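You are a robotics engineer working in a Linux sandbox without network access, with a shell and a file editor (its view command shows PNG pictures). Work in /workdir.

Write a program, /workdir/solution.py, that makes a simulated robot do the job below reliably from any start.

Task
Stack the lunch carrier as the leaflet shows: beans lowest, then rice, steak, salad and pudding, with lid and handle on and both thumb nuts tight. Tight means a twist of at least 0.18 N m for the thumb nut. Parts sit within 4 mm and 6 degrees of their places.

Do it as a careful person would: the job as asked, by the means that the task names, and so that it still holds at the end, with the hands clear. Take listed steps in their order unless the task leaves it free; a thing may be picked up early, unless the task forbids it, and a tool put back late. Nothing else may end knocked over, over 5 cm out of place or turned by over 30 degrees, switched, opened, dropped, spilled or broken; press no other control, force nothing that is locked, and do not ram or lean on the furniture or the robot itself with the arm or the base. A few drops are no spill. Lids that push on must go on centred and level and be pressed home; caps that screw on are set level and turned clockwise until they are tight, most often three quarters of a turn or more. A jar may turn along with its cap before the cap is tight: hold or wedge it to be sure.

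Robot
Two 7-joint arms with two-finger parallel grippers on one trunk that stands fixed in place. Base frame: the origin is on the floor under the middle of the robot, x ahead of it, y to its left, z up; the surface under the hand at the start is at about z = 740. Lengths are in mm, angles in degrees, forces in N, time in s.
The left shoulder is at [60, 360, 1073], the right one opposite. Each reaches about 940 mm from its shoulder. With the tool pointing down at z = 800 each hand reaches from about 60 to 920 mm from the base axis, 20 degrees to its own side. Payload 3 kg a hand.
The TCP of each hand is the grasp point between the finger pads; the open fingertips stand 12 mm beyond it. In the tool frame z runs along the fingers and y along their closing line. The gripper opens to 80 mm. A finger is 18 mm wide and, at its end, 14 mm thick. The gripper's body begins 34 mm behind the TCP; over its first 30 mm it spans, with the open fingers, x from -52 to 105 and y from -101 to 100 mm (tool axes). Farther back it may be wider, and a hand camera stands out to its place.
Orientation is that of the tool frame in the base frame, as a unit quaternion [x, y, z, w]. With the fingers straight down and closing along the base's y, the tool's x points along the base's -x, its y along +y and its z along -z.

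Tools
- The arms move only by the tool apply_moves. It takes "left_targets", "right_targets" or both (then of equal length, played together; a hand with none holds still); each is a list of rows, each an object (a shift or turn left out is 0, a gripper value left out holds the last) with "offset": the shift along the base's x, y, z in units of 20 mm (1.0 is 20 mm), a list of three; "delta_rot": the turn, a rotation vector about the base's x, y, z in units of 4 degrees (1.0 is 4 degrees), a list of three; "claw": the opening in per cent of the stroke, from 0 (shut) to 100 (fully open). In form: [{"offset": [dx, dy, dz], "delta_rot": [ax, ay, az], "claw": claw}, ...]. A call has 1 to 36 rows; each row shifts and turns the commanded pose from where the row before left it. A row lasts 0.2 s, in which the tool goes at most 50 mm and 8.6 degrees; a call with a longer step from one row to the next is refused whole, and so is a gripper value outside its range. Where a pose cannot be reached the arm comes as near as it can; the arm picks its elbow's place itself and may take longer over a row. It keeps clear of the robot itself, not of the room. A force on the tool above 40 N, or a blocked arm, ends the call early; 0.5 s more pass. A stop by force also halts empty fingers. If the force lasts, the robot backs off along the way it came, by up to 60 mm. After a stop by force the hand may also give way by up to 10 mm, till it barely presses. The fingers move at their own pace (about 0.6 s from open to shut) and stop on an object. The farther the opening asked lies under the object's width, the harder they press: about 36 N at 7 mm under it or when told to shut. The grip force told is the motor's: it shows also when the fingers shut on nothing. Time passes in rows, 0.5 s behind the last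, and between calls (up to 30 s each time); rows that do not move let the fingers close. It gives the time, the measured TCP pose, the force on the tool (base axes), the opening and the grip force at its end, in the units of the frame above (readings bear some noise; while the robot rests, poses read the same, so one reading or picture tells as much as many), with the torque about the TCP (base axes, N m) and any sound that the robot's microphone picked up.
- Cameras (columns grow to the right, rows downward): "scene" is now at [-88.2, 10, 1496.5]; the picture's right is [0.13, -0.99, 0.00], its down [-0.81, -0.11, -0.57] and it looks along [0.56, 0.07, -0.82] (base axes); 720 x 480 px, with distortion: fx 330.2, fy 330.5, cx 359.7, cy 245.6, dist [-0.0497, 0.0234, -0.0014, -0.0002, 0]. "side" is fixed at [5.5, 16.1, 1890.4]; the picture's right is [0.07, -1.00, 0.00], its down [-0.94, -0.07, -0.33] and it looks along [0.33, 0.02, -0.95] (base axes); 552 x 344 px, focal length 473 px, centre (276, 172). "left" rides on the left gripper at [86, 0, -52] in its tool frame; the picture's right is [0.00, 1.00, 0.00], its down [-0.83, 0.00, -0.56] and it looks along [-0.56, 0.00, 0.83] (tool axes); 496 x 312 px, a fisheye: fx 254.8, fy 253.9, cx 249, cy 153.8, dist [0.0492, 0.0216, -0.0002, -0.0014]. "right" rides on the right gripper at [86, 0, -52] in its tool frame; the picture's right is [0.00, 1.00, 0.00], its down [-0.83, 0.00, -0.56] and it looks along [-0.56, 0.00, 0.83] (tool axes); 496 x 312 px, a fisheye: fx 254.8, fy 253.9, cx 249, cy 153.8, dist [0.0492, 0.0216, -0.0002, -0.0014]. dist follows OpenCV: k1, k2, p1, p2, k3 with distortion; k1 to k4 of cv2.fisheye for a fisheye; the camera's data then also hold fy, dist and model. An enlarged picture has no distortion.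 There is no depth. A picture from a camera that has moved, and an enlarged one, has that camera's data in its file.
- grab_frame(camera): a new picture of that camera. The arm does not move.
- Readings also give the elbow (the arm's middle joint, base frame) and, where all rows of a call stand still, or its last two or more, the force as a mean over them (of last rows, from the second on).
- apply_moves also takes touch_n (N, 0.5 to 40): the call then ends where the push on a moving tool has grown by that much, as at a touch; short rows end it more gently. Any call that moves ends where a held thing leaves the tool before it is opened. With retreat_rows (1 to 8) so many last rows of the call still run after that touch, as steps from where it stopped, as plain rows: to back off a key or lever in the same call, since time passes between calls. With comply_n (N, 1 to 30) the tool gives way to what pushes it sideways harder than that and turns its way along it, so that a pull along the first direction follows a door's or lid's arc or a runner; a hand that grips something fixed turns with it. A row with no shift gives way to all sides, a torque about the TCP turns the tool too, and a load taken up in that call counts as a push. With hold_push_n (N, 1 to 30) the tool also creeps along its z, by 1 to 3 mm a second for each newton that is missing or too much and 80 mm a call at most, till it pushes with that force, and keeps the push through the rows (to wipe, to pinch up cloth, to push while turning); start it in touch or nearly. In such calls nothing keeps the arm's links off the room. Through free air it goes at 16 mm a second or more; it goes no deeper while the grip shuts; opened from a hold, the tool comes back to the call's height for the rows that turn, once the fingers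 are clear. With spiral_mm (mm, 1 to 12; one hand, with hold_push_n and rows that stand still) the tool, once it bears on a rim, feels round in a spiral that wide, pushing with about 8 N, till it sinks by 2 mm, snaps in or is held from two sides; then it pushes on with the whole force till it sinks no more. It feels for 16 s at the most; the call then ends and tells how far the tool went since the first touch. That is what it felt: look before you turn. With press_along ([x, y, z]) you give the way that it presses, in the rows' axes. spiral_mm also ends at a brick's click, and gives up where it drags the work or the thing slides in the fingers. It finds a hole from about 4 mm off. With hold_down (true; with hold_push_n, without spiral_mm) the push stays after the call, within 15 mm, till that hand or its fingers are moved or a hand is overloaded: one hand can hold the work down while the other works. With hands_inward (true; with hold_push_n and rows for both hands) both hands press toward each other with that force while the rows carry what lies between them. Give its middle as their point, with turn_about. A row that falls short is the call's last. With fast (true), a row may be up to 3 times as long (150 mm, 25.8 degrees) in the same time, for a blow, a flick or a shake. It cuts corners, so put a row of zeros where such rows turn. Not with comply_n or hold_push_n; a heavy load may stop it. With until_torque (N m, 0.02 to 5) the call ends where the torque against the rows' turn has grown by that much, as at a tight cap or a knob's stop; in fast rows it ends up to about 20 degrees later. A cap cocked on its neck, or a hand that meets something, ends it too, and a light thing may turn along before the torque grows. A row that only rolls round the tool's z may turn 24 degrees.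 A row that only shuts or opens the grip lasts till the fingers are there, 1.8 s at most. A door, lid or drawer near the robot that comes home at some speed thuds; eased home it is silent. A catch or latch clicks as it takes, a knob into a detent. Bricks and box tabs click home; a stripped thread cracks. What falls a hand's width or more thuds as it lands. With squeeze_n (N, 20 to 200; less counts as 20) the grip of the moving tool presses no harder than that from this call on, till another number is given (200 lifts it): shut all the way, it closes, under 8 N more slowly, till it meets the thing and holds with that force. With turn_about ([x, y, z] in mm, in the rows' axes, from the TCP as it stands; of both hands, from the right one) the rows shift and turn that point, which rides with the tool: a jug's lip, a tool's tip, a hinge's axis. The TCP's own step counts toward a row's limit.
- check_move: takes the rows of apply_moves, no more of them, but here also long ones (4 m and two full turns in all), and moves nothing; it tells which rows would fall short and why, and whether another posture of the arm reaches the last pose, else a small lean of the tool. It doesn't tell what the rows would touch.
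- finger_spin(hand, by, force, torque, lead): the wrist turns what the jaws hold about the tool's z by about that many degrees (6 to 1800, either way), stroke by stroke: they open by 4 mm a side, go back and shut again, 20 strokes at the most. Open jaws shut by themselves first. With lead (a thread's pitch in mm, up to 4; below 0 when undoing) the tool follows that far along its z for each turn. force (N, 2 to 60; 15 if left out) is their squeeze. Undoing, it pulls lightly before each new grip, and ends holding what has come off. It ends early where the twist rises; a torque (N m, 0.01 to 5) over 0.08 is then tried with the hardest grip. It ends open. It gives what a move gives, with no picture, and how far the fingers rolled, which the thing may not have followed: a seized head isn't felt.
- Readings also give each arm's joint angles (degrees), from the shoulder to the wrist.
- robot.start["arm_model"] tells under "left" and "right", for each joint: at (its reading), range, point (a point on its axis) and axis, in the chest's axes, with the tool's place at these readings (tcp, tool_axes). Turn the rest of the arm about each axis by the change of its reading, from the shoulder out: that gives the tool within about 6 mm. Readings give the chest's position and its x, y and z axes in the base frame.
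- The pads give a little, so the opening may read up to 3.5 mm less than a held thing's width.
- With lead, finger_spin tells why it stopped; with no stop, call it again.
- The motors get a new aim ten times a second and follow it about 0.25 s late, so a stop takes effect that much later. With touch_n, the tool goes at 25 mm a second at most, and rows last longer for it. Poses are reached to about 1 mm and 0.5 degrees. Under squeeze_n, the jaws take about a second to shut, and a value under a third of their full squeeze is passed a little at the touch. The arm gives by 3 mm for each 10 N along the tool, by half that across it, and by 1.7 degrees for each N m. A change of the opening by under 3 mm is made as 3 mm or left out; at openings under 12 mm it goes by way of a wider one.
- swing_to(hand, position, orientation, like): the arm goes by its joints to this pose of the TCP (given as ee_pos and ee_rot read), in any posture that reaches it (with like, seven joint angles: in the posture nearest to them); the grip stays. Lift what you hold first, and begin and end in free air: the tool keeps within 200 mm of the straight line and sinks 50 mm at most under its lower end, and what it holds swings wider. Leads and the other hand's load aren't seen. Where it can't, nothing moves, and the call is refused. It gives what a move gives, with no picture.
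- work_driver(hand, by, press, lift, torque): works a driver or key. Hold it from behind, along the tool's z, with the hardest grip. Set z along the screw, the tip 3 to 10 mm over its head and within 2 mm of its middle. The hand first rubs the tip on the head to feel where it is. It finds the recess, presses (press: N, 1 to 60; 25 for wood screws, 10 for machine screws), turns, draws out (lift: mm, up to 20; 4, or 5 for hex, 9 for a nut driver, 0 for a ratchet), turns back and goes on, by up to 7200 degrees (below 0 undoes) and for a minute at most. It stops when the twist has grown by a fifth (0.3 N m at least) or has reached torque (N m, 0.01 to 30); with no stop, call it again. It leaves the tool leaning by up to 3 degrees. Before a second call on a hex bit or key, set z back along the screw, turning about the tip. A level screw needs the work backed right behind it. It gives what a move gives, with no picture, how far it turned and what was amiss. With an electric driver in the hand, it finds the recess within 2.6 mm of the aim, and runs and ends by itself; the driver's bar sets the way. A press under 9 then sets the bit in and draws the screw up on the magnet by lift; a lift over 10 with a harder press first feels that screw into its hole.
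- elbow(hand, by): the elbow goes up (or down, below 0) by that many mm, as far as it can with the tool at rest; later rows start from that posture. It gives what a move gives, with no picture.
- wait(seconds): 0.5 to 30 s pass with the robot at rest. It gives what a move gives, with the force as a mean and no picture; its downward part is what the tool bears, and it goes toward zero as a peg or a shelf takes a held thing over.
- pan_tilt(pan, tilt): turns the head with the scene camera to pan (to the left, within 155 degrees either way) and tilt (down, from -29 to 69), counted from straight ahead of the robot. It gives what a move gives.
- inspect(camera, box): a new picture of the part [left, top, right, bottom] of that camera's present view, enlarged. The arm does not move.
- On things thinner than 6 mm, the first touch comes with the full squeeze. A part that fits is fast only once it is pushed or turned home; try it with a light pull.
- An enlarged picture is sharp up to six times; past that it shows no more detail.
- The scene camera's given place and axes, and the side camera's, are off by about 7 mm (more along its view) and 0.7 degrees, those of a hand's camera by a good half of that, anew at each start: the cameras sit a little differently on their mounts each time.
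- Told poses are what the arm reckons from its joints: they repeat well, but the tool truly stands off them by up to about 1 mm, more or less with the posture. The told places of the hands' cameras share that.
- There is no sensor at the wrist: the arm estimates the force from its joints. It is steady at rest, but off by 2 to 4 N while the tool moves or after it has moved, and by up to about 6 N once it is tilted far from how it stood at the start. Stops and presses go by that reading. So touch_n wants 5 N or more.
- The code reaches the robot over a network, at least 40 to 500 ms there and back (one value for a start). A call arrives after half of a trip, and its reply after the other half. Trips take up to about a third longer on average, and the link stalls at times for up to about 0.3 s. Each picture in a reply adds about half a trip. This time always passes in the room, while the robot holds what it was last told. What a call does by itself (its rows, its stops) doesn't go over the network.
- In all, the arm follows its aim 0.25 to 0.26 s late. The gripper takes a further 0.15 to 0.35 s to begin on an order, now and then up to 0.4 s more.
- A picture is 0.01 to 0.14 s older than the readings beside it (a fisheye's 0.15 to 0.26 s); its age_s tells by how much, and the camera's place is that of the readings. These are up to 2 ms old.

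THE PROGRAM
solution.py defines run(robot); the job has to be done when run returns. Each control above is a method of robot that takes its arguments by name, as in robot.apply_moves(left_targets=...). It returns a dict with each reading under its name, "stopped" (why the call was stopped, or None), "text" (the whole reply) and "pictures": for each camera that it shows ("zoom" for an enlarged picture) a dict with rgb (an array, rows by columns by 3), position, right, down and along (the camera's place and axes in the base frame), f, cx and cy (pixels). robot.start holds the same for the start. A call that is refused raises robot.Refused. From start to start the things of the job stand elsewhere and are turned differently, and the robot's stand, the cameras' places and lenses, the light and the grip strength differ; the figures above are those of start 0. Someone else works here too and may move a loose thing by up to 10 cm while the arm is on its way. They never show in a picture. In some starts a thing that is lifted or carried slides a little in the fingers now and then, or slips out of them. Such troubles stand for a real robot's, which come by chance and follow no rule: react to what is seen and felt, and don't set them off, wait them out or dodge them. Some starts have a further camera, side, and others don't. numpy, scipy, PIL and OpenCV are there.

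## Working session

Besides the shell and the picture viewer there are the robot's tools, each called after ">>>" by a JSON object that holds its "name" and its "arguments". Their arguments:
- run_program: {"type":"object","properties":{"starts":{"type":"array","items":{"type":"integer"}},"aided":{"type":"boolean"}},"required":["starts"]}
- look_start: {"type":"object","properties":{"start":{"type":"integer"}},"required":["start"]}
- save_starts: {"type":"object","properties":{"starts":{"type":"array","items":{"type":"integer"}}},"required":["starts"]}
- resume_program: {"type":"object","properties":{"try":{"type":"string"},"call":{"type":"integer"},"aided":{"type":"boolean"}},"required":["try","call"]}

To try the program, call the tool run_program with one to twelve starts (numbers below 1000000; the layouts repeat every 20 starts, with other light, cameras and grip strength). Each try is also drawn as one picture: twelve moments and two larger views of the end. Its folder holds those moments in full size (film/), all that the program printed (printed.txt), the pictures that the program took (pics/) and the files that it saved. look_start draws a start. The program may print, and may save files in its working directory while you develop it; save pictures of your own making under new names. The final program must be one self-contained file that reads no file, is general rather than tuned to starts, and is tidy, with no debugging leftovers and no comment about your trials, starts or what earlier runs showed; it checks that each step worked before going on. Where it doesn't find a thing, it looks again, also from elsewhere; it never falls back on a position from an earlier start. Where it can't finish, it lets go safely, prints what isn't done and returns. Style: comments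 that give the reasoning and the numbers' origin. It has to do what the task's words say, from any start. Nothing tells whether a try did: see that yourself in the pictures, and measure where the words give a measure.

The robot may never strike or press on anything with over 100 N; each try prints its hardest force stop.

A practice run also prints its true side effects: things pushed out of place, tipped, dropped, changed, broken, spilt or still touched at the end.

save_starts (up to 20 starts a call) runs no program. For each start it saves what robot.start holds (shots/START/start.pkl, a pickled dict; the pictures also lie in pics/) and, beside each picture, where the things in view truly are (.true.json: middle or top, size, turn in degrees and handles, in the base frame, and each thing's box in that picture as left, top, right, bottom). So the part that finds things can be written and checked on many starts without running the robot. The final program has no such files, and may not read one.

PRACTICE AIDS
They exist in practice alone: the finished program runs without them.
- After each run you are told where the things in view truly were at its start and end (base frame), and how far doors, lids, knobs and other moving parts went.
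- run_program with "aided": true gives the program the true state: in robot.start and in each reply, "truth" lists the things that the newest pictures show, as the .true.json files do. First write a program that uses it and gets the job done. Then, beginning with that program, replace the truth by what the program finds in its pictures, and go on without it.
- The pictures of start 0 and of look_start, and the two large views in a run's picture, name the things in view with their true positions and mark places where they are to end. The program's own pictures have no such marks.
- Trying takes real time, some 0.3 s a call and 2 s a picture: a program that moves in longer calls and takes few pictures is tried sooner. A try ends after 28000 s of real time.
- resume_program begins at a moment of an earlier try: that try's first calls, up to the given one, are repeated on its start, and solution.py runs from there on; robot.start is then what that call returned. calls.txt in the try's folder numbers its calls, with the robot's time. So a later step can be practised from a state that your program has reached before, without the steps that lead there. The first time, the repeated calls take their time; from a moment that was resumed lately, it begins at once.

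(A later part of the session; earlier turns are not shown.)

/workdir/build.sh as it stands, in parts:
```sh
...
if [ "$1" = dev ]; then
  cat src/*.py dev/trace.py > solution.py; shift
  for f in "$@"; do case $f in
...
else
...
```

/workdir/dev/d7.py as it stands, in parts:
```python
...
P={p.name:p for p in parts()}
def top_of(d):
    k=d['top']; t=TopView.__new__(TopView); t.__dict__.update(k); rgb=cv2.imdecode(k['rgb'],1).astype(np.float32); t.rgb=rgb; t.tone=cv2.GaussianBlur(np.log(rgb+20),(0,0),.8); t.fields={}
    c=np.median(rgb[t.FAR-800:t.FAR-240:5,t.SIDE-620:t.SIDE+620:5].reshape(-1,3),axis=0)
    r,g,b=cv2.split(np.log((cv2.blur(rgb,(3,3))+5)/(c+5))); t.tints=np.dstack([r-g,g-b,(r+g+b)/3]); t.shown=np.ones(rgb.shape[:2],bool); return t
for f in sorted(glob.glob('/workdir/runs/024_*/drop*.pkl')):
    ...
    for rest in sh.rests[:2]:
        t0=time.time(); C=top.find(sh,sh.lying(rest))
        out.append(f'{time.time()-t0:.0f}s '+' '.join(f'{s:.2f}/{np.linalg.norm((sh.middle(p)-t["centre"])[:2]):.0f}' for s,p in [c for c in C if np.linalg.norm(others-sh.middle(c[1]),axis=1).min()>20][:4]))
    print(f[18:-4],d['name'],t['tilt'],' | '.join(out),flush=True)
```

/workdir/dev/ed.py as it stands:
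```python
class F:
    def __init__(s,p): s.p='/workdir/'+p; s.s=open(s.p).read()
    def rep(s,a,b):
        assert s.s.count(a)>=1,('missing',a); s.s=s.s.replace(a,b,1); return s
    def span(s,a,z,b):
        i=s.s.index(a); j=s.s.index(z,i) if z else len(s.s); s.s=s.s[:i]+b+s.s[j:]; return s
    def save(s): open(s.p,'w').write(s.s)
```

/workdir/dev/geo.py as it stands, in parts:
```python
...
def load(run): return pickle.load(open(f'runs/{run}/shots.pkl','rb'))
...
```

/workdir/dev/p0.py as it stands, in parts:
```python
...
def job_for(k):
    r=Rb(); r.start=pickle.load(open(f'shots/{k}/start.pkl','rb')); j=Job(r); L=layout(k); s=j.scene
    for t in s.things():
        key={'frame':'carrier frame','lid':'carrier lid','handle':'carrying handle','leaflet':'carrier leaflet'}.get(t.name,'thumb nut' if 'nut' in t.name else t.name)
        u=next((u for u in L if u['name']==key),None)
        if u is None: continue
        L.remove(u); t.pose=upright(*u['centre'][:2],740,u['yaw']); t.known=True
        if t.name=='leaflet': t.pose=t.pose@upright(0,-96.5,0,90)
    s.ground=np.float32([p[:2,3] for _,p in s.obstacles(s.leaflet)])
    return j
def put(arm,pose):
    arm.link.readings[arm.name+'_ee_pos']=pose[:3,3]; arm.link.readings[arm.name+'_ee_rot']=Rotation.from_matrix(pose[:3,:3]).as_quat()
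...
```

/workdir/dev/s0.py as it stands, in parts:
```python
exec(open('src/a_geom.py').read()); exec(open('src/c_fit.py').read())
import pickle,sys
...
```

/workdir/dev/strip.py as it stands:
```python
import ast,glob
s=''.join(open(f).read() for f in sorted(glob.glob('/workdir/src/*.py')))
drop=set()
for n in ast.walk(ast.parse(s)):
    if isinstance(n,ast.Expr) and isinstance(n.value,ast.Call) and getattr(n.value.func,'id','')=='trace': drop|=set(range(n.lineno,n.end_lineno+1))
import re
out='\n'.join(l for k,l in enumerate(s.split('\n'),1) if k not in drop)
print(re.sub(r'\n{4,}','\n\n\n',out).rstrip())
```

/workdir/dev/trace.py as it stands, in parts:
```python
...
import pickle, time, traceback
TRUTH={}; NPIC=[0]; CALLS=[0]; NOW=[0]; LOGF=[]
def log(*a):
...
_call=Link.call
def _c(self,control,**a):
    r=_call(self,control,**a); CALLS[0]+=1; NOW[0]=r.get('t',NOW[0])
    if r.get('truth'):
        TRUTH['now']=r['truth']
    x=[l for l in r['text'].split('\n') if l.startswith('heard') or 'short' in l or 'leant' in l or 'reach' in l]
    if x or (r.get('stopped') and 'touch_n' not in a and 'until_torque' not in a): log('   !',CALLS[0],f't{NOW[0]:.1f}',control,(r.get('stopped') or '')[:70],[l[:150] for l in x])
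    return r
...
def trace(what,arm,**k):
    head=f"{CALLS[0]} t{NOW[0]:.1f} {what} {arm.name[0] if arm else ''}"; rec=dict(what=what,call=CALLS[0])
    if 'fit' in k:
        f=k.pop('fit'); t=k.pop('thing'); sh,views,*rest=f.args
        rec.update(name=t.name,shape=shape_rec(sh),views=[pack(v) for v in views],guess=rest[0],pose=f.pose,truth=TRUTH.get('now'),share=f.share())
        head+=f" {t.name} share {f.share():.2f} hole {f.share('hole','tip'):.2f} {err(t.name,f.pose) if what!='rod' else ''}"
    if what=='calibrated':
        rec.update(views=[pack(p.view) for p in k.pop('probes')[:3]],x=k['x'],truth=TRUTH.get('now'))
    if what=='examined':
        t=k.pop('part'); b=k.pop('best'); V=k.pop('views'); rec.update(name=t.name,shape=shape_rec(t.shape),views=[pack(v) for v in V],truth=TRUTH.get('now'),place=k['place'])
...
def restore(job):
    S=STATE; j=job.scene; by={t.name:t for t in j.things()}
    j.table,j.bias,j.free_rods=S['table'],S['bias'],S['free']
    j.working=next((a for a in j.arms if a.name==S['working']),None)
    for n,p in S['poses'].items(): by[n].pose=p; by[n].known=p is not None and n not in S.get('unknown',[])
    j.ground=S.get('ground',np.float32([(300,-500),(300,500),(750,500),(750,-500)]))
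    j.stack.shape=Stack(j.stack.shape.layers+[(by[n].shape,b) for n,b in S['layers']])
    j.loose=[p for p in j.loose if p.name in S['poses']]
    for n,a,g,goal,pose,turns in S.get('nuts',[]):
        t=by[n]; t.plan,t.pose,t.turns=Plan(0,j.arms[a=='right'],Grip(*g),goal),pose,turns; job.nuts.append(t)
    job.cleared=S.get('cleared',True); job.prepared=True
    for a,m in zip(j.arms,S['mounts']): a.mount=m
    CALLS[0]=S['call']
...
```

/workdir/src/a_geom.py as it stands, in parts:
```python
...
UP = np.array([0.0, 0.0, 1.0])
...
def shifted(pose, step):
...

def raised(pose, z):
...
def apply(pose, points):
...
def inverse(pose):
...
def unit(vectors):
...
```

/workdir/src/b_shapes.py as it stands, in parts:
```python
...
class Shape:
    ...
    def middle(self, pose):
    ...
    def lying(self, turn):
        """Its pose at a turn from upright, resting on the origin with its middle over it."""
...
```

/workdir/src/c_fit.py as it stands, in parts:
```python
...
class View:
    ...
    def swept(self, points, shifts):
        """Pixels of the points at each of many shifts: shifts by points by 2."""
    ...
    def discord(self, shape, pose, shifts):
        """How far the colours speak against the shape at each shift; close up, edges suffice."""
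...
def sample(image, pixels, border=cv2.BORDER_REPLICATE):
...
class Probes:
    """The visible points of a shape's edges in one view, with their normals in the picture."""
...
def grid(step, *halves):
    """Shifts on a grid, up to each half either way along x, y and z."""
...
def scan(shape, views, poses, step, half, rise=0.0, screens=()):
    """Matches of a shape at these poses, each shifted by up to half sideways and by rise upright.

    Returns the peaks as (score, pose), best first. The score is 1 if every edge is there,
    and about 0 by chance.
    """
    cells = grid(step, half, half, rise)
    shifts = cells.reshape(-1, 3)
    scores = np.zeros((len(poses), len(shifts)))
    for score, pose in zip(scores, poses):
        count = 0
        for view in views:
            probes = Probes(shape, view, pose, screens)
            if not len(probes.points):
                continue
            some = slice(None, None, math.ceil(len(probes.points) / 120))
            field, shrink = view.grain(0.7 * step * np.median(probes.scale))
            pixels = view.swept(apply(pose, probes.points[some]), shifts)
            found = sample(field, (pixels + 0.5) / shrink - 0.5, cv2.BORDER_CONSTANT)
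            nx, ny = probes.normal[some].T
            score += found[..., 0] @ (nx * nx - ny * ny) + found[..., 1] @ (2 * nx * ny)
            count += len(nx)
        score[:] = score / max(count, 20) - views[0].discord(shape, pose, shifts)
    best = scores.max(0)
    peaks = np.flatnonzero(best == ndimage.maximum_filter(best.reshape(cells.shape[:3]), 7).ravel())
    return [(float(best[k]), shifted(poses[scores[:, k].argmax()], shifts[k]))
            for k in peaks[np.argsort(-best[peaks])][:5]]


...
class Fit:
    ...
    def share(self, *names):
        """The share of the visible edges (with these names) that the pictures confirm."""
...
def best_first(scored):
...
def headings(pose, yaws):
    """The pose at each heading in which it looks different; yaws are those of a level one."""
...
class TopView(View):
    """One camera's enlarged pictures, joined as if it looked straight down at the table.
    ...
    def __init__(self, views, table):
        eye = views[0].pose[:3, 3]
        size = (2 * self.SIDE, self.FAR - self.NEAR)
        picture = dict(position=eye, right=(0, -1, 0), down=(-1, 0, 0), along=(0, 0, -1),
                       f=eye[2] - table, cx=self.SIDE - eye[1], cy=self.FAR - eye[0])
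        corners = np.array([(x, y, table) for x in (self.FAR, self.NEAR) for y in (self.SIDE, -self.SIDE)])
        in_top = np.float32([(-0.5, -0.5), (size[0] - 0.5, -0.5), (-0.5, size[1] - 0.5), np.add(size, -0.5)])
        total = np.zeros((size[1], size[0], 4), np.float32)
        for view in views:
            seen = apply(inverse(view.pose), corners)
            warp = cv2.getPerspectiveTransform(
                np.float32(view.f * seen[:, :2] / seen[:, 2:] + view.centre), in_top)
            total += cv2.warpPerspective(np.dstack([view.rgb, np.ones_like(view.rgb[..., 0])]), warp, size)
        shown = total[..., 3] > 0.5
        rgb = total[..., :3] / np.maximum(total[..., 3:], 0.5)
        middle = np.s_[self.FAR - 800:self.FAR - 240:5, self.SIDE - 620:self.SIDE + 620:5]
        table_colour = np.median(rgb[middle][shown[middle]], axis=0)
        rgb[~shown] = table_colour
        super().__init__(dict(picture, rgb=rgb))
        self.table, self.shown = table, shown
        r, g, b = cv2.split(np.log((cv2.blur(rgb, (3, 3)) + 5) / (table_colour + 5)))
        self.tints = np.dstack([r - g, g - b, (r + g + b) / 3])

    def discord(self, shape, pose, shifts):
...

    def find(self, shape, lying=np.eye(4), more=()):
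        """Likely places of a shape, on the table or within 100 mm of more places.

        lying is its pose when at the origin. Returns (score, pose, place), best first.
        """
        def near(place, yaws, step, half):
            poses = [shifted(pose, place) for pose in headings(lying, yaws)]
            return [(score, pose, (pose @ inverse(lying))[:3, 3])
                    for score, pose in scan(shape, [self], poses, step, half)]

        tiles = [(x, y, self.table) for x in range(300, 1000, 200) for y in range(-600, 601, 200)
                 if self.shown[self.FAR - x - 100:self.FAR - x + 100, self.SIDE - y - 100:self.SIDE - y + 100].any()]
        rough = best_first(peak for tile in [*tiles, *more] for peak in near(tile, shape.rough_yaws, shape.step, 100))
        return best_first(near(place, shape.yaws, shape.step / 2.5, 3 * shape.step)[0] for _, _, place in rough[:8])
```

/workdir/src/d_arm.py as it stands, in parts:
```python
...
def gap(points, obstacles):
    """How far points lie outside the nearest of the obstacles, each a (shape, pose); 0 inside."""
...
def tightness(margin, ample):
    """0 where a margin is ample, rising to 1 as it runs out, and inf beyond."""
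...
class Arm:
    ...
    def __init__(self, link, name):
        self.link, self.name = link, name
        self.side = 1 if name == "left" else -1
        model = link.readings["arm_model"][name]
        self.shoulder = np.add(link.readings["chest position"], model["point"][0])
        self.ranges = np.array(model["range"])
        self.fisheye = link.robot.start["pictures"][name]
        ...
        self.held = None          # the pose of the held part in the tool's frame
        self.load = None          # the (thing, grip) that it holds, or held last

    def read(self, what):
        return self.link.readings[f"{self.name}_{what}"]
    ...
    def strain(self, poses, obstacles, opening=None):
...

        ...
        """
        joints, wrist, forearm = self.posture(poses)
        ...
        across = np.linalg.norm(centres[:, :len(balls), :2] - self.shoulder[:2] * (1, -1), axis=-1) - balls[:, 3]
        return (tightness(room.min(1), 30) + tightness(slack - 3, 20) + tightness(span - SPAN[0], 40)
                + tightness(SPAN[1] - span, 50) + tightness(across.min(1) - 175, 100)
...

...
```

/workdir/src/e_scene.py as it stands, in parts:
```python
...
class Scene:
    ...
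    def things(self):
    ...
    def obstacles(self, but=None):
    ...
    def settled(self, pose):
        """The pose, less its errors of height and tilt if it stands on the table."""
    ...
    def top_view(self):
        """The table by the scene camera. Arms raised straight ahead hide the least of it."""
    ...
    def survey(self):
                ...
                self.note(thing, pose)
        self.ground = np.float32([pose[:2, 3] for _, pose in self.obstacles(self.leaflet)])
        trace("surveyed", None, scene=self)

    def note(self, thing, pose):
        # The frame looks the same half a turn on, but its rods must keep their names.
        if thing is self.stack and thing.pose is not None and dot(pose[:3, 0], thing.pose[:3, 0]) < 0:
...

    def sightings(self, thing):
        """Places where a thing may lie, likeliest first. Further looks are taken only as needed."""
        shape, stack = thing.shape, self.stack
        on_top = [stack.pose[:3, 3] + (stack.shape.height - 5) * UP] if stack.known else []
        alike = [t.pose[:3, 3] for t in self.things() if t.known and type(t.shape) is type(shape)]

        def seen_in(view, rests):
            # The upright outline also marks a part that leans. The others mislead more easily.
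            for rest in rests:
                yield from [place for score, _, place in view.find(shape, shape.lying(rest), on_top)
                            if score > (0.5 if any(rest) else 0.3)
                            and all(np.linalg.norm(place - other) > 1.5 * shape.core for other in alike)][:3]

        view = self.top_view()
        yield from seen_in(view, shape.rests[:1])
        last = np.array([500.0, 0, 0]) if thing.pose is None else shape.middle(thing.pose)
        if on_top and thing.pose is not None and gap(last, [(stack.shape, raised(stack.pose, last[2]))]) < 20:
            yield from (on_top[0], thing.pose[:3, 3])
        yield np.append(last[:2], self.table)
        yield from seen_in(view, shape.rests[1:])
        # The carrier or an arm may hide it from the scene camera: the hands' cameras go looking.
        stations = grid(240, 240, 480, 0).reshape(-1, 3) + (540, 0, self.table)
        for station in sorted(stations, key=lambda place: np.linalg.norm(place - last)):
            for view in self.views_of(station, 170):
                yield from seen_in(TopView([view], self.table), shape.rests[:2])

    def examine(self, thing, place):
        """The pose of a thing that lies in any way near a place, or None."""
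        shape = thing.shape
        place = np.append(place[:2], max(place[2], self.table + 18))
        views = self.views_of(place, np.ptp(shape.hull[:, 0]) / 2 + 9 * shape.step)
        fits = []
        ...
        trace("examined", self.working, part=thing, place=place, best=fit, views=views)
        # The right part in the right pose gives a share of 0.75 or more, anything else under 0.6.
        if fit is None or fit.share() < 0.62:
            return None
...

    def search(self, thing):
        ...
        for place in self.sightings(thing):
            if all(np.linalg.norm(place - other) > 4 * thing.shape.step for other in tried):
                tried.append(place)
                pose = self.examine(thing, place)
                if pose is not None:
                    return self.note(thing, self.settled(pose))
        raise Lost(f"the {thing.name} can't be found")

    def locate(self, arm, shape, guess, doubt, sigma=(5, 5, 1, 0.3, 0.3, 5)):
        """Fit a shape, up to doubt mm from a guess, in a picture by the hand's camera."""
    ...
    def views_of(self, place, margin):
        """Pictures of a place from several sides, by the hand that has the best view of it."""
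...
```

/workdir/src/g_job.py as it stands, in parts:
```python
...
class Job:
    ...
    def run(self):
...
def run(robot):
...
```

```bash
cd /workdir && cp -r src src_v5 && python3 - <<'EOF'
import sys; sys.path.insert(0,'dev')
from ed import F
F('src/c_fit.py').span('    def find(self, shape, lying',None,'''    def find(self, shape, lying=np.eye(4), more=(), last=None):
        """Likely places of a shape, on the table or within 100 mm of more places.

        lying is its pose when at the origin. What fell or was moved mostly lies within 150 mm
        of its last place, so farther ones score less. Returns (score, pose, place), best first.
        """
        def doubt(place):
            return 0 if last is None else max(np.linalg.norm((place - last)[:2]) - 150, 0) / 1000

        def near(place, yaws, step, half):
            poses = [shifted(pose, place) for pose in headings(lying, yaws)]
            return [(score - doubt(pose[:3, 3]), pose, (pose @ inverse(lying))[:3, 3])
                    for score, pose in scan(shape, [self], poses, step, half)]

        def is_shown(x, y):
            row, column = self.FAR - x, self.SIDE - y
            return self.shown[row - 100:row + 100, column - 100:column + 100].any()

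        tiles = [np.array([x, y, self.table]) for x in range(300, 1000, 200) for y in range(-600, 601, 200)
                 if is_shown(x, y)]
        rough = best_first(peak for tile in [*tiles, *more] if doubt(tile) < 0.45
                           for peak in near(tile, shape.rough_yaws, shape.step, 100))
        return best_first(near(place, shape.yaws, shape.step / 2.5, 3 * shape.step)[0]
                          for _, _, place in rough[:8 if last is None else 5])
''').save()
F('dev/d7.py').rep("C=top.find(sh,sh.lying(rest))","C=top.find(sh,sh.lying(rest),last=np.array(t['centre'])+(90,60,0))").rep("for s,p in [c","for s,p,_ in [c").save()
EOF
export OMP_NUM_THREADS=1; timeout 400 python3 dev/d7.py
```

```text
start0/drop1 first thumb nut 0 3s 0.87/4 0.01/414 -0.20/450 -0.22/434 | 40s 0.62/3 0.27/368 0.18/443 0.14/440
start0/drop2 handle 0 6s 0.75/6 0.75/6 0.70/8 0.00/206 | 10s 0.38/18 0.22/240 0.16/178 0.16/69
start0/drop3 rice pan 0 1s 0.66/6 0.64/5 0.39/16 -0.24/188 | 10s 0.03/85 0.01/89 -0.02/81 -0.12/330
start16/drop1 first thumb nut 0 3s 0.88/5 0.88/5 0.31/218 | 36s 0.59/7 0.59/6 0.52/200 0.37/270
start16/drop2 second thumb nut 180 2s 0.90/6 0.11/462 0.09/458 | 30s 0.47/10 0.43/3 0.42/4 0.31/454
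start16/drop3 handle 0 6s 0.83/5 0.23/333 0.10/331 0.09/279 | 11s 0.38/17 0.34/248 0.23/276 0.21/238
start16/drop4 pudding pan 4 1s 0.74/6 0.45/14 0.18/144 0.02/241 | 10s 0.62/10 0.55/94 0.54/98 0.51/282
start16/drop5 salad pan 0 1s -0.47/389 -0.53/48 -0.54/270 -0.72/17 | 6s -0.01/58 -0.10/65 -0.39/231 -0.41/629
start16/drop6 rice pan 35 1s 0.32/27 -0.26/257 -0.32/252 -0.33/250 | 10s 0.38/42 0.17/59 0.06/43 -0.07/290
start19/drop1 first thumb nut 0 2s 0.89/6 0.02/512 -0.05/525 -0.05/526 | 37s 0.62/8 0.45/6 0.23/497 0.08/565
start19/drop3 handle 95 6s 0.26/361 0.26/361 0.20/24 0.08/37 | 14s 0.57/5 0.40/9 0.13/222 0.04/248
start19/drop4 lid 18 1s 0.44/12 0.14/117 0.13/77 0.06/69 | 1s 0.56/3 0.42/223 0.36/13 0.27/31
start19/drop5 pudding pan 6 2s 0.57/2 0.17/134 0.16/134 -0.08/211 | 9s 0.55/5 0.47/309 0.44/329 0.43/170
start19/drop7 rice pan 31 2s 0.34/12 -0.20/272 -0.23/173 -0.31/72 | 10s 0.01/64 -0.01/65 -0.12/13 -0.22/478
start9/drop1 first thumb nut 0 3s 0.87/9 0.60/5 -0.02/437 -0.03/472 | 39s 0.62/8 0.53/5 0.25/12 0.19/421
start9/drop2 second thumb nut 0 2s 0.75/24 -0.53/664 -0.62/57 -0.63/57 | 29s 0.47/19 -0.19/267 -0.28/283 -0.41/624
start9/drop4 pudding pan 29 1s 0.05/224 0.02/223 0.01/57 0.01/61 | 8s 0.40/418 0.39/214 0.33/392 0.31/416
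start9/drop5 salad pan 0 1s 0.80/9 0.79/10 0.17/14 0.15/14 | 6s 0.09/40 0.08/41 0.01/110 -0.13/40
start9/drop6 rice pan 0 1s 0.86/10 -0.31/508 -0.32/509 -0.39/297 | 9s 0.06/87 0.05/112 0.04/112 0.02/77
```

```bash
cd /workdir && python3 - <<'EOF'
import sys; sys.path.insert(0,'dev')
from ed import F
F('src/c_fit.py').span('        def is_shown(x, y):','        return best_first(near(place, shape.yaws','''        def is_promising(tile):
            shifts = grid(2 * shape.step, 100, 100, 0).reshape(-1, 3)
            return (doubt(tile) < 0.45 and sample(self.shown, self.swept(tile[None], shifts)).any()
                    and np.min(self.discord(shape, shifted(lying, tile), shifts)) < 0.7)

        tiles = [*grid(200, 400, 600, 0).reshape(-1, 3)[1:] + (500, 0, self.table), *more]
        rough = best_first(peak for tile in filter(is_promising, tiles)
                           for peak in near(tile, shape.rough_yaws, shape.step, 100))
''').rep('grid(200, 400, 600, 0).reshape(-1, 3)[1:] +','grid(200, 400, 600, 0)[1:].reshape(-1, 3) +').rep('self.table, self.shown = table, shown','self.table, self.shown = table, np.uint8(shown)').save()
F('dev/d7.py').rep("t.shown=np.ones(rgb.shape[:2],bool)","t.shown=np.ones(rgb.shape[:2],np.uint8)").save()
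f=F('src/e_scene.py')
f.span('    def sightings(self, thing):','    def examine(self','''    def sightings(self, thing):
        """Places where a thing may lie, likeliest first. Further looks are taken only as needed."""
        shape, stack = thing.shape, self.stack
        last = None if thing.pose is None else shape.middle(thing.pose)
        on_top = [stack.pose[:3, 3] + (stack.shape.height - 5) * UP] if stack.known else []
        alike = [t.pose[:3, 3] for t in self.things() if t.known and type(t.shape) is type(shape)]

        def seen_in(view, rest, least, count):
            return [place for score, _, place in view.find(shape, shape.lying(rest), on_top, last)
                    if score > least and all(np.linalg.norm(place - other) > 1.5 * shape.core for other in alike)][:count]

        # The upright outline also marks a part that leans. The others mislead more easily.
        view = self.top_view()
        yield from seen_in(view, shape.rests[0], 0.3, 3)
        if last is not None:
            if on_top and gap(last, [(stack.shape, raised(stack.pose, last[2]))]) < 20:
                yield from (on_top[0], thing.pose[:3, 3])
            yield np.append(last[:2], self.table)
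        for rest in shape.rests[1:2]:
            yield from seen_in(view, rest, 0.35, 2)
        # The carrier or an arm may hide it from the scene camera: the hands' cameras go looking.
        stations = list(grid(240, 240, 480, 0).reshape(-1, 3) + (540, 0, self.table))
        if last is not None:
            stations = sorted(stations, key=lambda place: np.linalg.norm(place - last))[:5]
        behind = [stack.pose[:3, 3] + 130 * unit((stack.pose[:3, 3] - view.pose[:3, 3]) * (1, 1, 0))] if on_top else []
        for station in behind + stations:
            for view in [TopView([view], self.table) for view in self.views_of(station, 170)]:
                for rest in shape.rests[:2]:
                    yield from seen_in(view, rest, 0.5, 1)

''')
f.rep('''        # The right part in the right pose gives a share of 0.75 or more, anything else under 0.6.
        if fit is None or fit.share() < 0.62:''','''        # The right part in the right pose gives a share of 0.75 or more, anything else 0.6 at most.
        if fit is None or fit.share() < 0.67:''')
f.rep('''            if all(np.linalg.norm(place - other) > 4 * thing.shape.step for other in tried):
                tried.append(place)
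                pose = self.examine(thing, place)
                if pose is not None:
                    return self.note(thing, self.settled(pose))
''','''            if all(np.linalg.norm(place - other) > 4 * thing.shape.step for other in tried):
                tried.append(place)
                pose = self.examine(thing, place)
                if pose is not None:
                    return self.note(thing, self.settled(pose))
                if len(tried) == 9:
                    break
''')
f.rep('''        self.ground = np.float32([pose[:2, 3] for _, pose in self.obstacles(self.leaflet)])
''','''        self.ground = np.float32([pose[:2, 3] for _, pose in self.obstacles(self.leaflet)])
        # The leaflet stands at the table's far edge, before a wall.
        for arm in self.arms if self.leaflet.known else []:
            arm.wall = apply(self.leaflet.pose, (190, 0, 0))[0]
''')
f.save()
f=F('src/d_arm.py')
f.rep('''        self.load = None          # the (thing, grip) that it holds, or held last
''','''        self.load = None          # the (thing, grip) that it holds, or held last
        self.wall = np.inf        # the x that it has to stay short of
''')
f.rep('''        return (tightness(room.min(1), 30) + tightness(slack - 3, 20)''','''        # On its way to a pose the hand may roll, with its camera 105 mm off its axis.
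        ahead = np.maximum(centres[..., 0].max(1) + 40, poses[:, 0, 3] + 105)
        return (tightness(room.min(1), 30) + tightness(self.wall - ahead, 30) + tightness(slack - 3, 20)''')
f.save()
f=F('dev/p0.py').rep("    return j\n","    for a in s.arms: a.wall=apply(s.leaflet.pose,(190,0,0))[0]\n    return j\n").save()
f=F('dev/trace.py')
f.rep("    r=_call(self,control,**a); CALLS[0]+=1;","    if time.time()-T0>LIMIT[0]: raise RuntimeError('real time limit')\n    r=_call(self,control,**a); CALLS[0]+=1;")
f.rep("TRUTH={};","T0=time.time(); LIMIT=[3300]; TRUTH={};")
f.rep('''head=f"{CALLS[0]} t{NOW[0]:.1f} {what}''','''head=f"{CALLS[0]} t{NOW[0]:.0f}/{time.time()-T0:.0f} {what}''')
f.rep("    job.cleared=S.get","    for a in j.arms: a.wall=apply(j.leaflet.pose,(190,0,0))[0]\n    job.cleared=S.get")
f.save()
EOF
export OMP_NUM_THREADS=1; (timeout 300 python3 dev/d7.py nut handle > /tmp/a.txt 2>&1 &) ; timeout 280 python3 dev/p0.py 0 9 5 12 15 16 3; cat /tmp/a.txt
```

```text
 0 2s bea l0.7/145/0.7 ric l0.1/185/0.1 ste r0.1/185/0.1 sal l0.3/185/0.2 pud l0.0/185/0.0 lid r0.1/185/0.0 han r1.6/185/0.1 fir r0.4/110/0.0 sec l0.5/280/0.0 16.0
 9 2s bea l1.2/185/0.4 ric r0.2/185/0.2 ste l0.1/185/0.1 sal l0.0/185/0.1 pud l0.0/230/0.0 lid r0.3/185/0.2 han l0.1/185/0.1 fir l0.3/110/0.1 sec l0.9/185/0.0 15.0
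 5 [move bean  l lean0 [571. 481.]->[400. -50.] -6->130 tilt 0 c3.4 3s] 5s bea r1.5/h160/0.6 ric l1.0/185/0.2 ste r0.4/230/0.0 sal l0.1/230/0.0 pud l0.1/185/0.1 lid r0.3/185/0.2 han l0.2/185/0.0 fir l1.1/145/0.2 sec r0.4/145/0.0 16.9
start0/drop1 first thumb nut 0 3s 0.87/4 0.01/414 -0.20/450 -0.22/434 | 27s 0.62/3 0.27/368 0.18/443 0.14/440
start0/drop2 handle 0 5s 0.75/6 0.75/6 0.70/8 0.00/206 | 9s 0.38/18 0.22/240 0.16/178 0.16/69Traceback (most recent call last):
  File "/workdir/dev/p0.py", line 27, in <module>
    j=job_for(k); s=j.scene; P=j.planner; out=[]; t0=time.time()
  File "/workdir/dev/p0.py", line 15, in job_for
    for a in s.arms: a.wall=apply(s.leaflet.pose,(190,0,0))[0]
                            ~~~~~^^^^^^^^^^^^^^^^^^^^^^^^^^
  File "<string>", line 53, in apply
TypeError: 'NoneType' object is not subscriptable
```

```bash
cd /workdir && sed -i 's/    for a in s.arms: a.wall=/    for a in s.arms if s.leaflet.known else []: a.wall=/' dev/p0.py; sleep 20; pkill -f d7.py; cat > dev/d9.py <<'EOF'
import sys; sys.argv=[sys.argv[0],'zzz']
from d7 import *
import cProfile,pstats
d=pickle.load(open('/workdir/runs/024_start0/drop1.pkl','rb')); t=d['t']; sh=P[d['name']].shape; top=top_of(d)
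cProfile.run("C=top.find(sh,sh.lying((90,0,0)),last=np.array(t['centre'])+(90,60,0))",'/tmp/prof')
pstats.Stats('/tmp/prof').sort_stats('cumtime').print_stats(14)
EOF
export OMP_NUM_THREADS=1; python3 dev/d9.py | tail -20 | cut -c1-130
```

```text
   Ordered by: cumulative time
   List reduced from 205 to 14 due to restriction <14>

   ncalls  tottime  percall  cumtime  percall filename:lineno(function)
        1    0.000    0.000   26.875   26.875 {built-in method builtins.exec}
        1    0.000    0.000   26.875   26.875 <string>:1(<module>)
        1    0.000    0.000   26.874   26.874 <string>:342(find)
        2    0.000    0.000   26.874   13.437 <string>:276(best_first)
        2    0.000    0.000   26.874   13.437 {built-in method builtins.sorted}
       20    0.001    0.000   26.797    1.340 <string>:351(near)
       20    3.097    0.155   26.723    1.336 <string>:187(scan)
       76    0.000    0.000   24.239    0.319 <string>:362(<genexpr>)
     1486    5.296    0.004   13.261    0.009 <string>:60(swept)
     2926    7.918    0.003    7.918    0.003 <string>:53(project)
      743    0.108    0.000    5.277    0.007 <string>:334(discord)
     1486    0.015    0.000    3.838    0.003 <string>:82(sample)
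     1486    3.817    0.003    3.817    0.003 {remap}
```

```bash
cd /workdir && python3 - <<'EOF'
import sys; sys.path.insert(0,'dev')
from ed import F
f=F('src/c_fit.py')
f.rep('''        count = 0
        for view in views:
            probes = Probes(shape, view, pose, screens)
''','''        # Edges need not be sought where the colours rule the shape out.
        against = np.broadcast_to(views[0].discord(shape, pose, shifts), len(shifts))
        likely, count = against < 0.7, 0
        for view in views if likely.any() else []:
            probes = Probes(shape, view, pose, screens)
''')
f.rep("pixels = view.swept(apply(pose, probes.points[some]), shifts)","pixels = view.swept(apply(pose, probes.points[some]), shifts[likely])")
f.rep("            score += found[..., 0]","            score[likely] += found[..., 0]")
f.rep("score[:] = score / max(count, 20) - views[0].discord(shape, pose, shifts)","score[:] = score / max(count, 20) - against")
f.span('        def is_promising(tile):','        return best_first(near(place, shape.yaws','''        def is_shown(tile):
            return sample(self.shown, self.swept(tile[None], grid(50, 100, 100, 0).reshape(-1, 3))).any()

        tiles = [*grid(200, 400, 600, 0)[1:].reshape(-1, 3) + (500, 0, self.table), *more]
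        rough = best_first(peak for tile in tiles if is_shown(tile) and doubt(tile) < 0.45
                           for peak in near(tile, shape.rough_yaws, shape.step, 100))
''')
f.save()
EOF
export OMP_NUM_THREADS=1; (timeout 250 python3 dev/d7.py > /tmp/a.txt 2>&1 &) ; timeout 280 python3 dev/p0.py 12 15 16 3 1 2 4 6 7 8 10 11; cat /tmp/a.txt
```

```text
12 [move bean  l lean0 [549. 416.]->[500. 325.] -35->-30 tilt 0 c0.5 3s] [move secon l lean20 [ 268. -347.]->[ 400. -300.] 136->-108 tilt 0 c0.6 5s] 10s bea r0.2/110/1.0 ric r0.0/185/0.3 ste r0.0/280/0.1 sal r0.7/280/0.1 pud r0.0/230/0.0 lid r0.1/185/0.3 han l0.1/185/0.0 fir l0.9/110/0.0 sec l0.4/230/0.0 21.4
15 [move first r lean20 [ 327. -396.]->[ 375. -100.] 170->-95 tilt 0 c1.0 5s] 7s bea l1.8/185/0.4 ric r0.9/185/0.0 ste l0.1/185/0.0 sal l0.3/185/0.0 pud l0.1/185/0.0 lid r0.9/185/0.0 han l0.1/145/0.0 fir l0.3/145/0.0 sec r0.8/145/0.1 22.4
16 1s bea l1.1/110/1.0 ric r0.1/145/0.5 ste l0.5/h260/0.7 sal l0.1/145/1.0 pud l0.0/230/0.1 lid r0.2/145/0.6 han r0.0/145/0.0 fir l0.4/185/0.0 sec l0.5/145/0.3 13.2
 3 1s bea l0.1/145/1.0 ric l0.1/230/0.1 ste l0.0/230/0.1 sal r0.9/280/0.2 pud r0.0/230/0.3 lid r0.1/230/0.1 han r0.0/145/0.0 fir l0.4/145/0.0 sec l0.6/145/0.0 14.6
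 1 1s bea l0.1/230/0.0 ric r0.1/230/0.1 ste r0.1/230/0.0 sal l0.2/230/0.0 pud r0.1/145/0.5 lid l0.6/230/0.0 han r0.1/230/0.0 fir r0.4/230/0.0 sec r0.8/110/0.0 12.8
 2 1s bea l0.1/145/1.0 ric r0.1/185/0.2 ste r0.1/145/0.6 sal l0.8/185/0.5 pud l0.1/230/0.2 lid r0.1/185/0.2 han l0.1/230/0.0 fir l0.4/280/0.0 sec l1.5/145/0.0 13.1
 4 1s bea l0.1/145/1.0 ric r0.1/185/0.6 ste r0.2/185/0.3 sal l0.4/185/0.3 pud l0.0/230/0.0 lid r0.3/230/0.5 han r0.0/110/0.5 fir r0.3/110/0.1 sec l0.4/280/0.3 14.1
 6 2s bea l0.1/145/1.0 ric l0.1/185/0.4 ste r0.1/185/0.4 sal l0.1/185/0.4 pud l0.0/185/0.0 lid r0.1/185/0.3 han r0.1/110/0.5 fir r0.3/230/0.0 sec l0.4/110/0.0 14.1
 7 1s bea l0.7/110/1.0 ric l0.1/h270/0.2 ste l0.0/185/0.2 sal l0.1/185/0.2 pud l0.0/230/0.0 lid r0.1/185/0.4 han r0.0/145/0.0 fir l1.7/230/0.0 sec r0.4/110/0.0 14.2
 8 1s bea l0.1/185/0.7 ric l0.1/185/0.5 ste r0.6/145/0.5 sal l0.1/185/0.6 pud l0.0/230/0.0 lid r0.7/185/0.5 han r0.0/145/0.3 fir r0.3/h213/0.0 sec l1.3/110/0.0 14.3
10 1s bea l0.7/110/1.0 ric r0.2/185/0.3 ste r0.0/145/0.8 sal l0.1/230/0.5 pud l0.0/230/0.0 lid r0.2/230/0.0 han r0.0/230/0.0 fir r0.3/145/0.0 sec r0.6/h143/0.8 16.1
11 [move handl r lean20 [ 491. -247.]->[ 525. -300.] 174->-143 tilt 0 c0.3 2s] 5s bea l0.1/185/0.6 ric r0.9/185/0.3 ste r0.0/145/0.5 sal r0.0/145/0.5 pud r0.0/185/0.0 lid r0.1/230/0.0 han r0.1/145/0.1 fir r0.3/145/0.0 sec r0.3/230/0.0 16.9
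start0/drop1 first thumb nut 0 3s 0.87/4 0.01/414 -0.20/450 -0.40/658 | 10s 0.62/3 0.27/368 0.18/443 0.14/440
start0/drop2 handle 0 5s 0.75/6 0.75/6 0.70/8 0.00/206 | 10s 0.38/18 0.22/240 0.16/178 0.16/69
start0/drop3 rice pan 0 1s 0.66/6 0.64/5 0.39/16 -0.24/188 | 8s 0.03/85 0.01/89 -0.02/81 -0.12/330
start16/drop1 first thumb nut 0 2s 0.88/5 0.88/5 0.31/218 | 8s 0.59/7 0.59/6 0.52/200 0.37/270
start16/drop2 second thumb nut 180 1s 0.90/6 0.11/462 0.09/458 | 8s 0.47/10 0.43/3 0.42/4 0.31/454
start16/drop3 handle 0 5s 0.83/5 0.23/333 0.10/331 0.09/279 | 12s 0.38/17 0.34/248 0.23/276 0.21/238
start16/drop4 pudding pan 4 1s 0.74/6 0.45/14 0.18/144 0.02/241 | 6s 0.62/10 0.55/94 0.54/98 0.51/282
start16/drop5 salad pan 0 1s -0.53/48 -0.86/76 -0.92/105 -1.01/265 | 3s -0.01/58 -0.10/65 -0.39/231 -0.41/629
start16/drop6 rice pan 35 1s 0.32/27 -0.26/257 -0.32/252 -0.33/250 | 6s 0.38/42 0.17/59 0.06/43 -0.07/290
start19/drop1 first thumb nut 0 2s 0.89/6 0.02/512 -0.05/525 -0.05/526 | 9s 0.62/8 0.45/6 0.23/497 0.08/565
start19/drop3 handle 95 6s 0.26/361 0.26/361 0.20/24 0.08/37 | 11s 0.57/5 0.40/9 0.13/222 0.04/248
start19/drop4 lid 18 1s 0.44/12 0.14/117 0.13/77 0.06/69 | 1s 0.56/3 0.42/223 0.36/13 0.27/31
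start19/drop5 pudding pan 6 1s 0.57/2 0.17/134 0.16/134 -0.08/211 | 5s 0.55/5 0.47/309 0.44/329 0.43/170
start19/drop7 rice pan 31 1s 0.34/12 -0.20/272 -0.23/173 -0.23/174 | 6s 0.01/64 -0.01/65 -0.12/13 -0.22/478
start9/drop1 first thumb nut 0 2s 0.87/9 0.60/5 -0.02/437 -0.03/472 | 10s 0.62/8 0.53/5 0.25/12 0.19/421
start9/drop2 second thumb nut 0 2s 0.75/24 -0.53/664 -0.68/399 -0.68/402 | 8s 0.47/19 -0.19/267 -0.28/283 -0.41/624
start9/drop4 pudding pan 29 1s 0.05/224 0.02/223 0.01/57 0.01/61 | 6s 0.40/418 0.39/214 0.33/392 0.31/416
start9/drop5 salad pan 0 1s 0.80/9 0.79/10 0.17/14 0.15/14 | 4s 0.09/40 0.08/41 0.01/110 -0.13/40
start9/drop6 rice pan 0 1s 0.86/10 -0.31/508 -0.32/509 -0.64/192 | 6s 0.06/87 0.05/112 0.04/112 0.02/77
```

```bash
cd /workdir && rm -rf runs/026_start0/pics runs/026_start0/rec* && ./build.sh dev
```

```text
(no output)
```

>>> {"name": "run_program", "arguments": {"starts": [25,26,27,28,29,30,31,32], "aided": true}}

```text
start 25: the program ran to its end; ended at 1252 s after 803 calls; force stops 0; side effects: none; picture: runs/027_start25/film.png
truly, at the start (base frame, mm): carrier frame middle [323.0, 114.0, 862.0], turned -135.0 degrees; bean pan middle [571.0, 481.0, 761.0], turned -6.0 degrees; rice pan middle [510.0, 55.0, 761.0], turned -79.0 degrees; steak pan middle [364.0, 360.0, 761.0], turned 55.0 degrees; salad pan middle [350.0, 613.0, 761.0], turned -33.0 degrees; pudding pan middle [598.0, 252.0, 761.0], turned 90.0 degrees; carrier lid middle [458.0, -387.0, 752.0], turned 7.0 degrees; carrying handle middle [374.0, -162.0, 762.0], turned -170.0 degrees; thumb nut middle [271.0, -222.0, 747.0], turned -120.0 degrees; thumb nut middle [301.0, -42.0, 747.0], turned -106.0 degrees; carrier leaflet middle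 [774.0, 493.0, 873.0], turned -89.0 degrees
truly, at the end (base frame, mm): carrier frame middle [324.0, 114.0, 862.0], turned -137.0 degrees; bean pan middle [324.0, 113.0, 768.0], turned -137.0 degrees; rice pan middle [324.0, 114.0, 806.0], turned -136.0 degrees; steak pan middle [324.0, 113.0, 844.0], turned 43.0 degrees; salad pan middle [324.0, 114.0, 882.0], turned -136.0 degrees; pudding pan middle [325.0, 113.0, 920.0], turned -136.0 degrees; carrier lid middle [324.0, 115.0, 947.0], turned 44.0 degrees; carrying handle middle [325.0, 115.0, 981.0], turned -136.0 degrees; thumb nut middle [375.0, 162.0, 971.0], turned 5.0 degrees; thumb nut middle [273.0, 66.0, 972.0], turned 123.0 degrees
CRASH RuntimeError('real time limit')

start 26: the program ran to its end; ended at 362 s after 224 calls; force stops 0; side effects: none; picture: runs/027_start26/film.png
truly, at the start (base frame, mm): carrier frame middle [501.0, 20.0, 862.0], turned -85.0 degrees; bean pan middle [632.0, 467.0, 761.0], turned 111.0 degrees; rice pan middle [735.0, -31.0, 761.0], turned -128.0 degrees; steak pan middle [380.0, 258.0, 761.0], turned 162.0 degrees; salad pan middle [446.0, 448.0, 761.0], turned 91.0 degrees; pudding pan middle [564.0, 229.0, 761.0], turned -78.0 degrees; carrier lid middle [605.0, -247.0, 752.0], turned 68.0 degrees; carrying handle middle [335.0, 44.0, 762.0], turned -36.0 degrees; thumb nut middle [472.0, -291.0, 747.0], turned 118.0 degrees; thumb nut middle [343.0, -186.0, 747.0], turned 145.0 degrees; carrier leaflet middle [842.0, 337.0, 873.0], turned -89.0 degrees
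truly, at the end (base frame, mm): carrier frame middle [501.0, 20.0, 862.0], turned -85.0 degrees; bean pan middle [500.0, 20.0, 768.0], turned 94.0 degrees; rice pan middle [501.0, 20.0, 806.0], turned -86.0 degrees; steak pan middle [501.0, 21.0, 844.0], turned 95.0 degrees; salad pan middle [501.0, 20.0, 882.0], turned -86.0 degrees; pudding pan middle [564.0, 229.0, 761.0], turned -78.0 degrees; carrier lid middle [605.0, -247.0, 752.0], turned 68.0 degrees; carrying handle middle [335.0, 44.0, 762.0], turned -36.0 degrees; thumb nut middle [472.0, -291.0, 747.0], turned 118.0 degrees; thumb nut middle [343.0, -186.0, 747.0], turned 145.0 degrees
CRASH KeyError(140687466494816)

start 27: the program ran to its end; ended at 1400 s after 850 calls; force stops 0; side effects: marmita nut1 is still touched; picture: runs/027_start27/film.png
truly, at the start (base frame, mm): carrier frame middle [592.0, 45.0, 862.0], turned -171.0 degrees; bean pan middle [596.0, 529.0, 761.0], turned -13.0 degrees; rice pan middle [604.0, -184.0, 761.0], turned 75.0 degrees; steak pan middle [387.0, 123.0, 761.0], turned 125.0 degrees; salad pan middle [389.0, 433.0, 761.0], turned -91.0 degrees; pudding pan middle [589.0, 281.0, 761.0], turned -48.0 degrees; carrier lid middle [701.0, -417.0, 752.0], turned -52.0 degrees; carrying handle middle [437.0, -96.0, 762.0], turned 97.0 degrees; thumb nut middle [343.0, -381.0, 747.0], turned -131.0 degrees; thumb nut middle [485.0, -311.0, 747.0], turned 9.0 degrees; carrier leaflet middle [806.0, 398.0, 873.0], turned -88.0 degrees
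truly, at the end (base frame, mm): carrier frame middle [592.0, 46.0, 862.0], turned -171.0 degrees; bean pan middle [591.0, 47.0, 768.0], turned 9.0 degrees; rice pan middle [592.0, 46.0, 806.0], turned 9.0 degrees; steak pan middle [592.0, 47.0, 844.0], turned -171.0 degrees; salad pan middle [591.0, 46.0, 882.0], turned -171.0 degrees; pudding pan middle [591.0, 45.0, 920.0], turned 9.0 degrees; carrier lid middle [591.0, 46.0, 947.0], turned 10.0 degrees; carrying handle middle [591.0, 46.0, 981.0], turned 10.0 degrees; thumb nut middle [661.0, 57.0, 972.0], turned 1.0 degrees; thumb nut middle [523.0, 35.0, 971.0], turned -160.0 degrees
CRASH RuntimeError('real time limit')

start 28: the program ran to its end; ended at 1343 s after 794 calls; force stops 0; side effects: none; picture: runs/027_start28/film.png
truly, at the start (base frame, mm): carrier frame middle [455.0, 50.0, 862.0], turned -90.0 degrees; bean pan middle [569.0, 513.0, 761.0], turned -66.0 degrees; rice pan middle [634.0, -111.0, 761.0], turned 148.0 degrees; steak pan middle [290.0, 273.0, 761.0], turned 16.0 degrees; salad pan middle [396.0, 491.0, 761.0], turned -99.0 degrees; pudding pan middle [479.0, 245.0, 761.0], turned -75.0 degrees; carrier lid middle [413.0, -404.0, 752.0], turned -178.0 degrees; carrying handle middle [486.0, -159.0, 762.0], turned -90.0 degrees; thumb nut middle [386.0, -81.0, 747.0], turned 15.0 degrees; thumb nut middle [278.0, -272.0, 747.0], turned 53.0 degrees; carrier leaflet middle [791.0, 406.0, 873.0], turned -89.0 degrees
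truly, at the end (base frame, mm): carrier frame middle [454.0, 49.0, 862.0], turned -93.0 degrees; bean pan middle [454.0, 50.0, 768.0], turned -93.0 degrees; rice pan middle [454.0, 49.0, 806.0], turned 87.0 degrees; steak pan middle [454.0, 49.0, 844.0], turned -93.0 degrees; salad pan middle [455.0, 49.0, 882.0], turned -92.0 degrees; pudding pan middle [456.0, 49.0, 920.0], turned -118.0 degrees; carrier lid middle [455.0, 48.0, 947.0], turned -93.0 degrees; carrying handle middle [455.0, 49.0, 981.0], turned -93.0 degrees; thumb nut middle [457.0, 119.0, 972.0], turned -69.0 degrees; thumb nut middle [451.0, -21.0, 971.0], turned -98.0 degrees
CRASH RuntimeError('real time limit')

start 29: the program ran to its end; ended at 1377 s after 946 calls; force stops 0; side effects: none; picture: runs/027_start29/film.png
truly, at the start (base frame, mm): carrier frame middle [688.0, 52.0, 862.0], turned 177.0 degrees; bean pan middle [649.0, 512.0, 761.0], turned -42.0 degrees; rice pan middle [786.0, -130.0, 761.0], turned 112.0 degrees; steak pan middle [567.0, 283.0, 761.0], turned -96.0 degrees; salad pan middle [459.0, 502.0, 761.0], turned 72.0 degrees; pudding pan middle [724.0, 259.0, 761.0], turned -75.0 degrees; carrier lid middle [778.0, -388.0, 752.0], turned 128.0 degrees; carrying handle middle [477.0, -237.0, 762.0], turned 169.0 degrees; thumb nut middle [508.0, -25.0, 747.0], turned -165.0 degrees; thumb nut middle [602.0, -182.0, 747.0], turned -41.0 degrees; carrier leaflet middle [923.0, 409.0, 873.0], turned -90.0 degrees
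truly, at the end (base frame, mm): carrier frame middle [691.0, 54.0, 862.0], turned 174.0 degrees; bean pan middle [690.0, 55.0, 768.0], turned -6.0 degrees; rice pan middle [691.0, 55.0, 806.0], turned 174.0 degrees; steak pan middle [691.0, 54.0, 844.0], turned 174.0 degrees; salad pan middle [691.0, 54.0, 882.0], turned -6.0 degrees; pudding pan middle [691.0, 54.0, 920.0], turned -6.0 degrees; carrier lid middle [692.0, 54.0, 947.0], turned 174.0 degrees; carrying handle middle [691.0, 56.0, 981.0], turned 174.0 degrees; thumb nut middle [760.0, 47.0, 971.0], turned -148.0 degrees; thumb nut middle [621.0, 61.0, 972.0], turned -134.0 degrees
CRASH RuntimeError('real time limit')

start 30: the program ran to its end; ended at 1261 s after 785 calls; force stops 0; side effects: marmita nut1 is still touched; picture: runs/027_start30/film.png
truly, at the start (base frame, mm): carrier frame middle [497.0, -37.0, 862.0], turned 178.0 degrees; bean pan middle [614.0, 331.0, 761.0], turned -53.0 degrees; rice pan middle [702.0, -149.0, 761.0], turned -63.0 degrees; steak pan middle [427.0, 149.0, 761.0], turned -64.0 degrees; salad pan middle [443.0, 372.0, 761.0], turned -89.0 degrees; pudding pan middle [622.0, 140.0, 761.0], turned 5.0 degrees; carrier lid middle [510.0, -316.0, 752.0], turned 78.0 degrees; carrying handle middle [726.0, -433.0, 762.0], turned 153.0 degrees; thumb nut middle [597.0, -537.0, 747.0], turned 76.0 degrees; thumb nut middle [483.0, -166.0, 747.0], turned -26.0 degrees
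truly, at the end (base frame, mm): carrier frame middle [501.0, -50.0, 862.0], turned 162.0 degrees; bean pan middle [501.0, -51.0, 768.0], turned -19.0 degrees; rice pan middle [501.0, -51.0, 806.0], turned -19.0 degrees; steak pan middle [502.0, -50.0, 844.0], turned -19.0 degrees; salad pan middle [501.0, -51.0, 882.0], turned 161.0 degrees; pudding pan middle [500.0, -50.0, 920.0], turned -18.0 degrees; carrier lid middle [501.0, -50.0, 947.0], turned 161.0 degrees; carrying handle middle [500.0, -50.0, 981.0], turned 161.0 degrees; thumb nut middle [435.0, -28.0, 971.0], turned -126.0 degrees; thumb nut middle [568.0, -72.0, 972.0], turned 50.0 degrees
CRASH RuntimeError('real time limit')

start 31: the program ran to its end; ended at 1194 s after 899 calls; force stops 0; side effects: none; picture: runs/027_start31/film.png
truly, at the start (base frame, mm): carrier frame middle [457.0, -119.0, 862.0], turned -158.0 degrees; bean pan middle [686.0, 377.0, 761.0], turned -20.0 degrees; rice pan middle [701.0, -121.0, 761.0], turned 142.0 degrees; steak pan middle [450.0, 124.0, 761.0], turned -67.0 degrees; salad pan middle [444.0, 335.0, 761.0], turned -52.0 degrees; pudding pan middle [637.0, 183.0, 761.0], turned -78.0 degrees; carrier lid middle [635.0, -543.0, 752.0], turned 172.0 degrees; carrying handle middle [491.0, -247.0, 762.0], turned 174.0 degrees; thumb nut middle [559.0, -368.0, 747.0], turned -62.0 degrees; thumb nut middle [701.0, -267.0, 747.0], turned -175.0 degrees
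truly, at the end (base frame, mm): carrier frame middle [458.0, -119.0, 862.0], turned -159.0 degrees; bean pan middle [458.0, -119.0, 768.0], turned -159.0 degrees; rice pan middle [458.0, -118.0, 806.0], turned -159.0 degrees; steak pan middle [458.0, -120.0, 844.0], turned -159.0 degrees; salad pan middle [458.0, -118.0, 882.0], turned -159.0 degrees; pudding pan middle [459.0, -120.0, 920.0], turned -159.0 degrees; carrier lid middle [458.0, -120.0, 947.0], turned -159.0 degrees; carrying handle middle [458.0, -120.0, 980.0], turned -159.0 degrees; thumb nut middle [523.0, -94.0, 972.0], turned -48.0 degrees; thumb nut middle [393.0, -144.0, 971.0], turned -28.0 degrees
CRASH RuntimeError('real time limit')

start 32: the program ran to its end; ended at 754 s after 288 calls; force stops 0; side effects: none; picture: runs/027_start32/film.png
truly, at the start (base frame, mm): carrier frame middle [593.0, -62.0, 862.0], turned 151.0 degrees; bean pan middle [549.0, 416.0, 761.0], turned -35.0 degrees; rice pan middle [523.0, -251.0, 761.0], turned 89.0 degrees; steak pan middle [354.0, 91.0, 761.0], turned -68.0 degrees; salad pan middle [322.0, 342.0, 761.0], turned 154.0 degrees; pudding pan middle [557.0, 146.0, 761.0], turned -66.0 degrees; carrier lid middle [490.0, -486.0, 752.0], turned 23.0 degrees; carrying handle middle [356.0, -148.0, 762.0], turned -77.0 degrees; thumb nut middle [265.0, -206.0, 747.0], turned 137.0 degrees; thumb nut middle [268.0, -347.0, 747.0], turned 136.0 degrees; carrier leaflet middle [767.0, 300.0, 873.0], turned -90.0 degrees
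truly, at the end (base frame, mm): carrier frame middle [593.0, -62.0, 862.0], turned 151.0 degrees; bean pan middle [501.0, 325.0, 761.0], turned -27.0 degrees; rice pan middle [523.0, -251.0, 761.0], turned 89.0 degrees; steak pan middle [354.0, 91.0, 761.0], turned -68.0 degrees; salad pan middle [322.0, 342.0, 761.0], turned 154.0 degrees; pudding pan middle [557.0, 146.0, 761.0], turned -66.0 degrees; carrier lid middle [490.0, -486.0, 752.0], turned 23.0 degrees; carrying handle middle [356.0, -148.0, 762.0], turned -77.0 degrees; thumb nut middle [265.0, -206.0, 747.0], turned 137.0 degrees; thumb nut middle [354.0, -322.0, 753.0], turned 96.0 degrees
Not done: the bean pan is not on; the rice pan is not on; the steak pan is not on; the salad pan is not on; the pudding pan is not on; the lid is not on; the handle is not on; the first thumb nut is not on; the second thumb nut is not on; the thumb nuts are not tight
```

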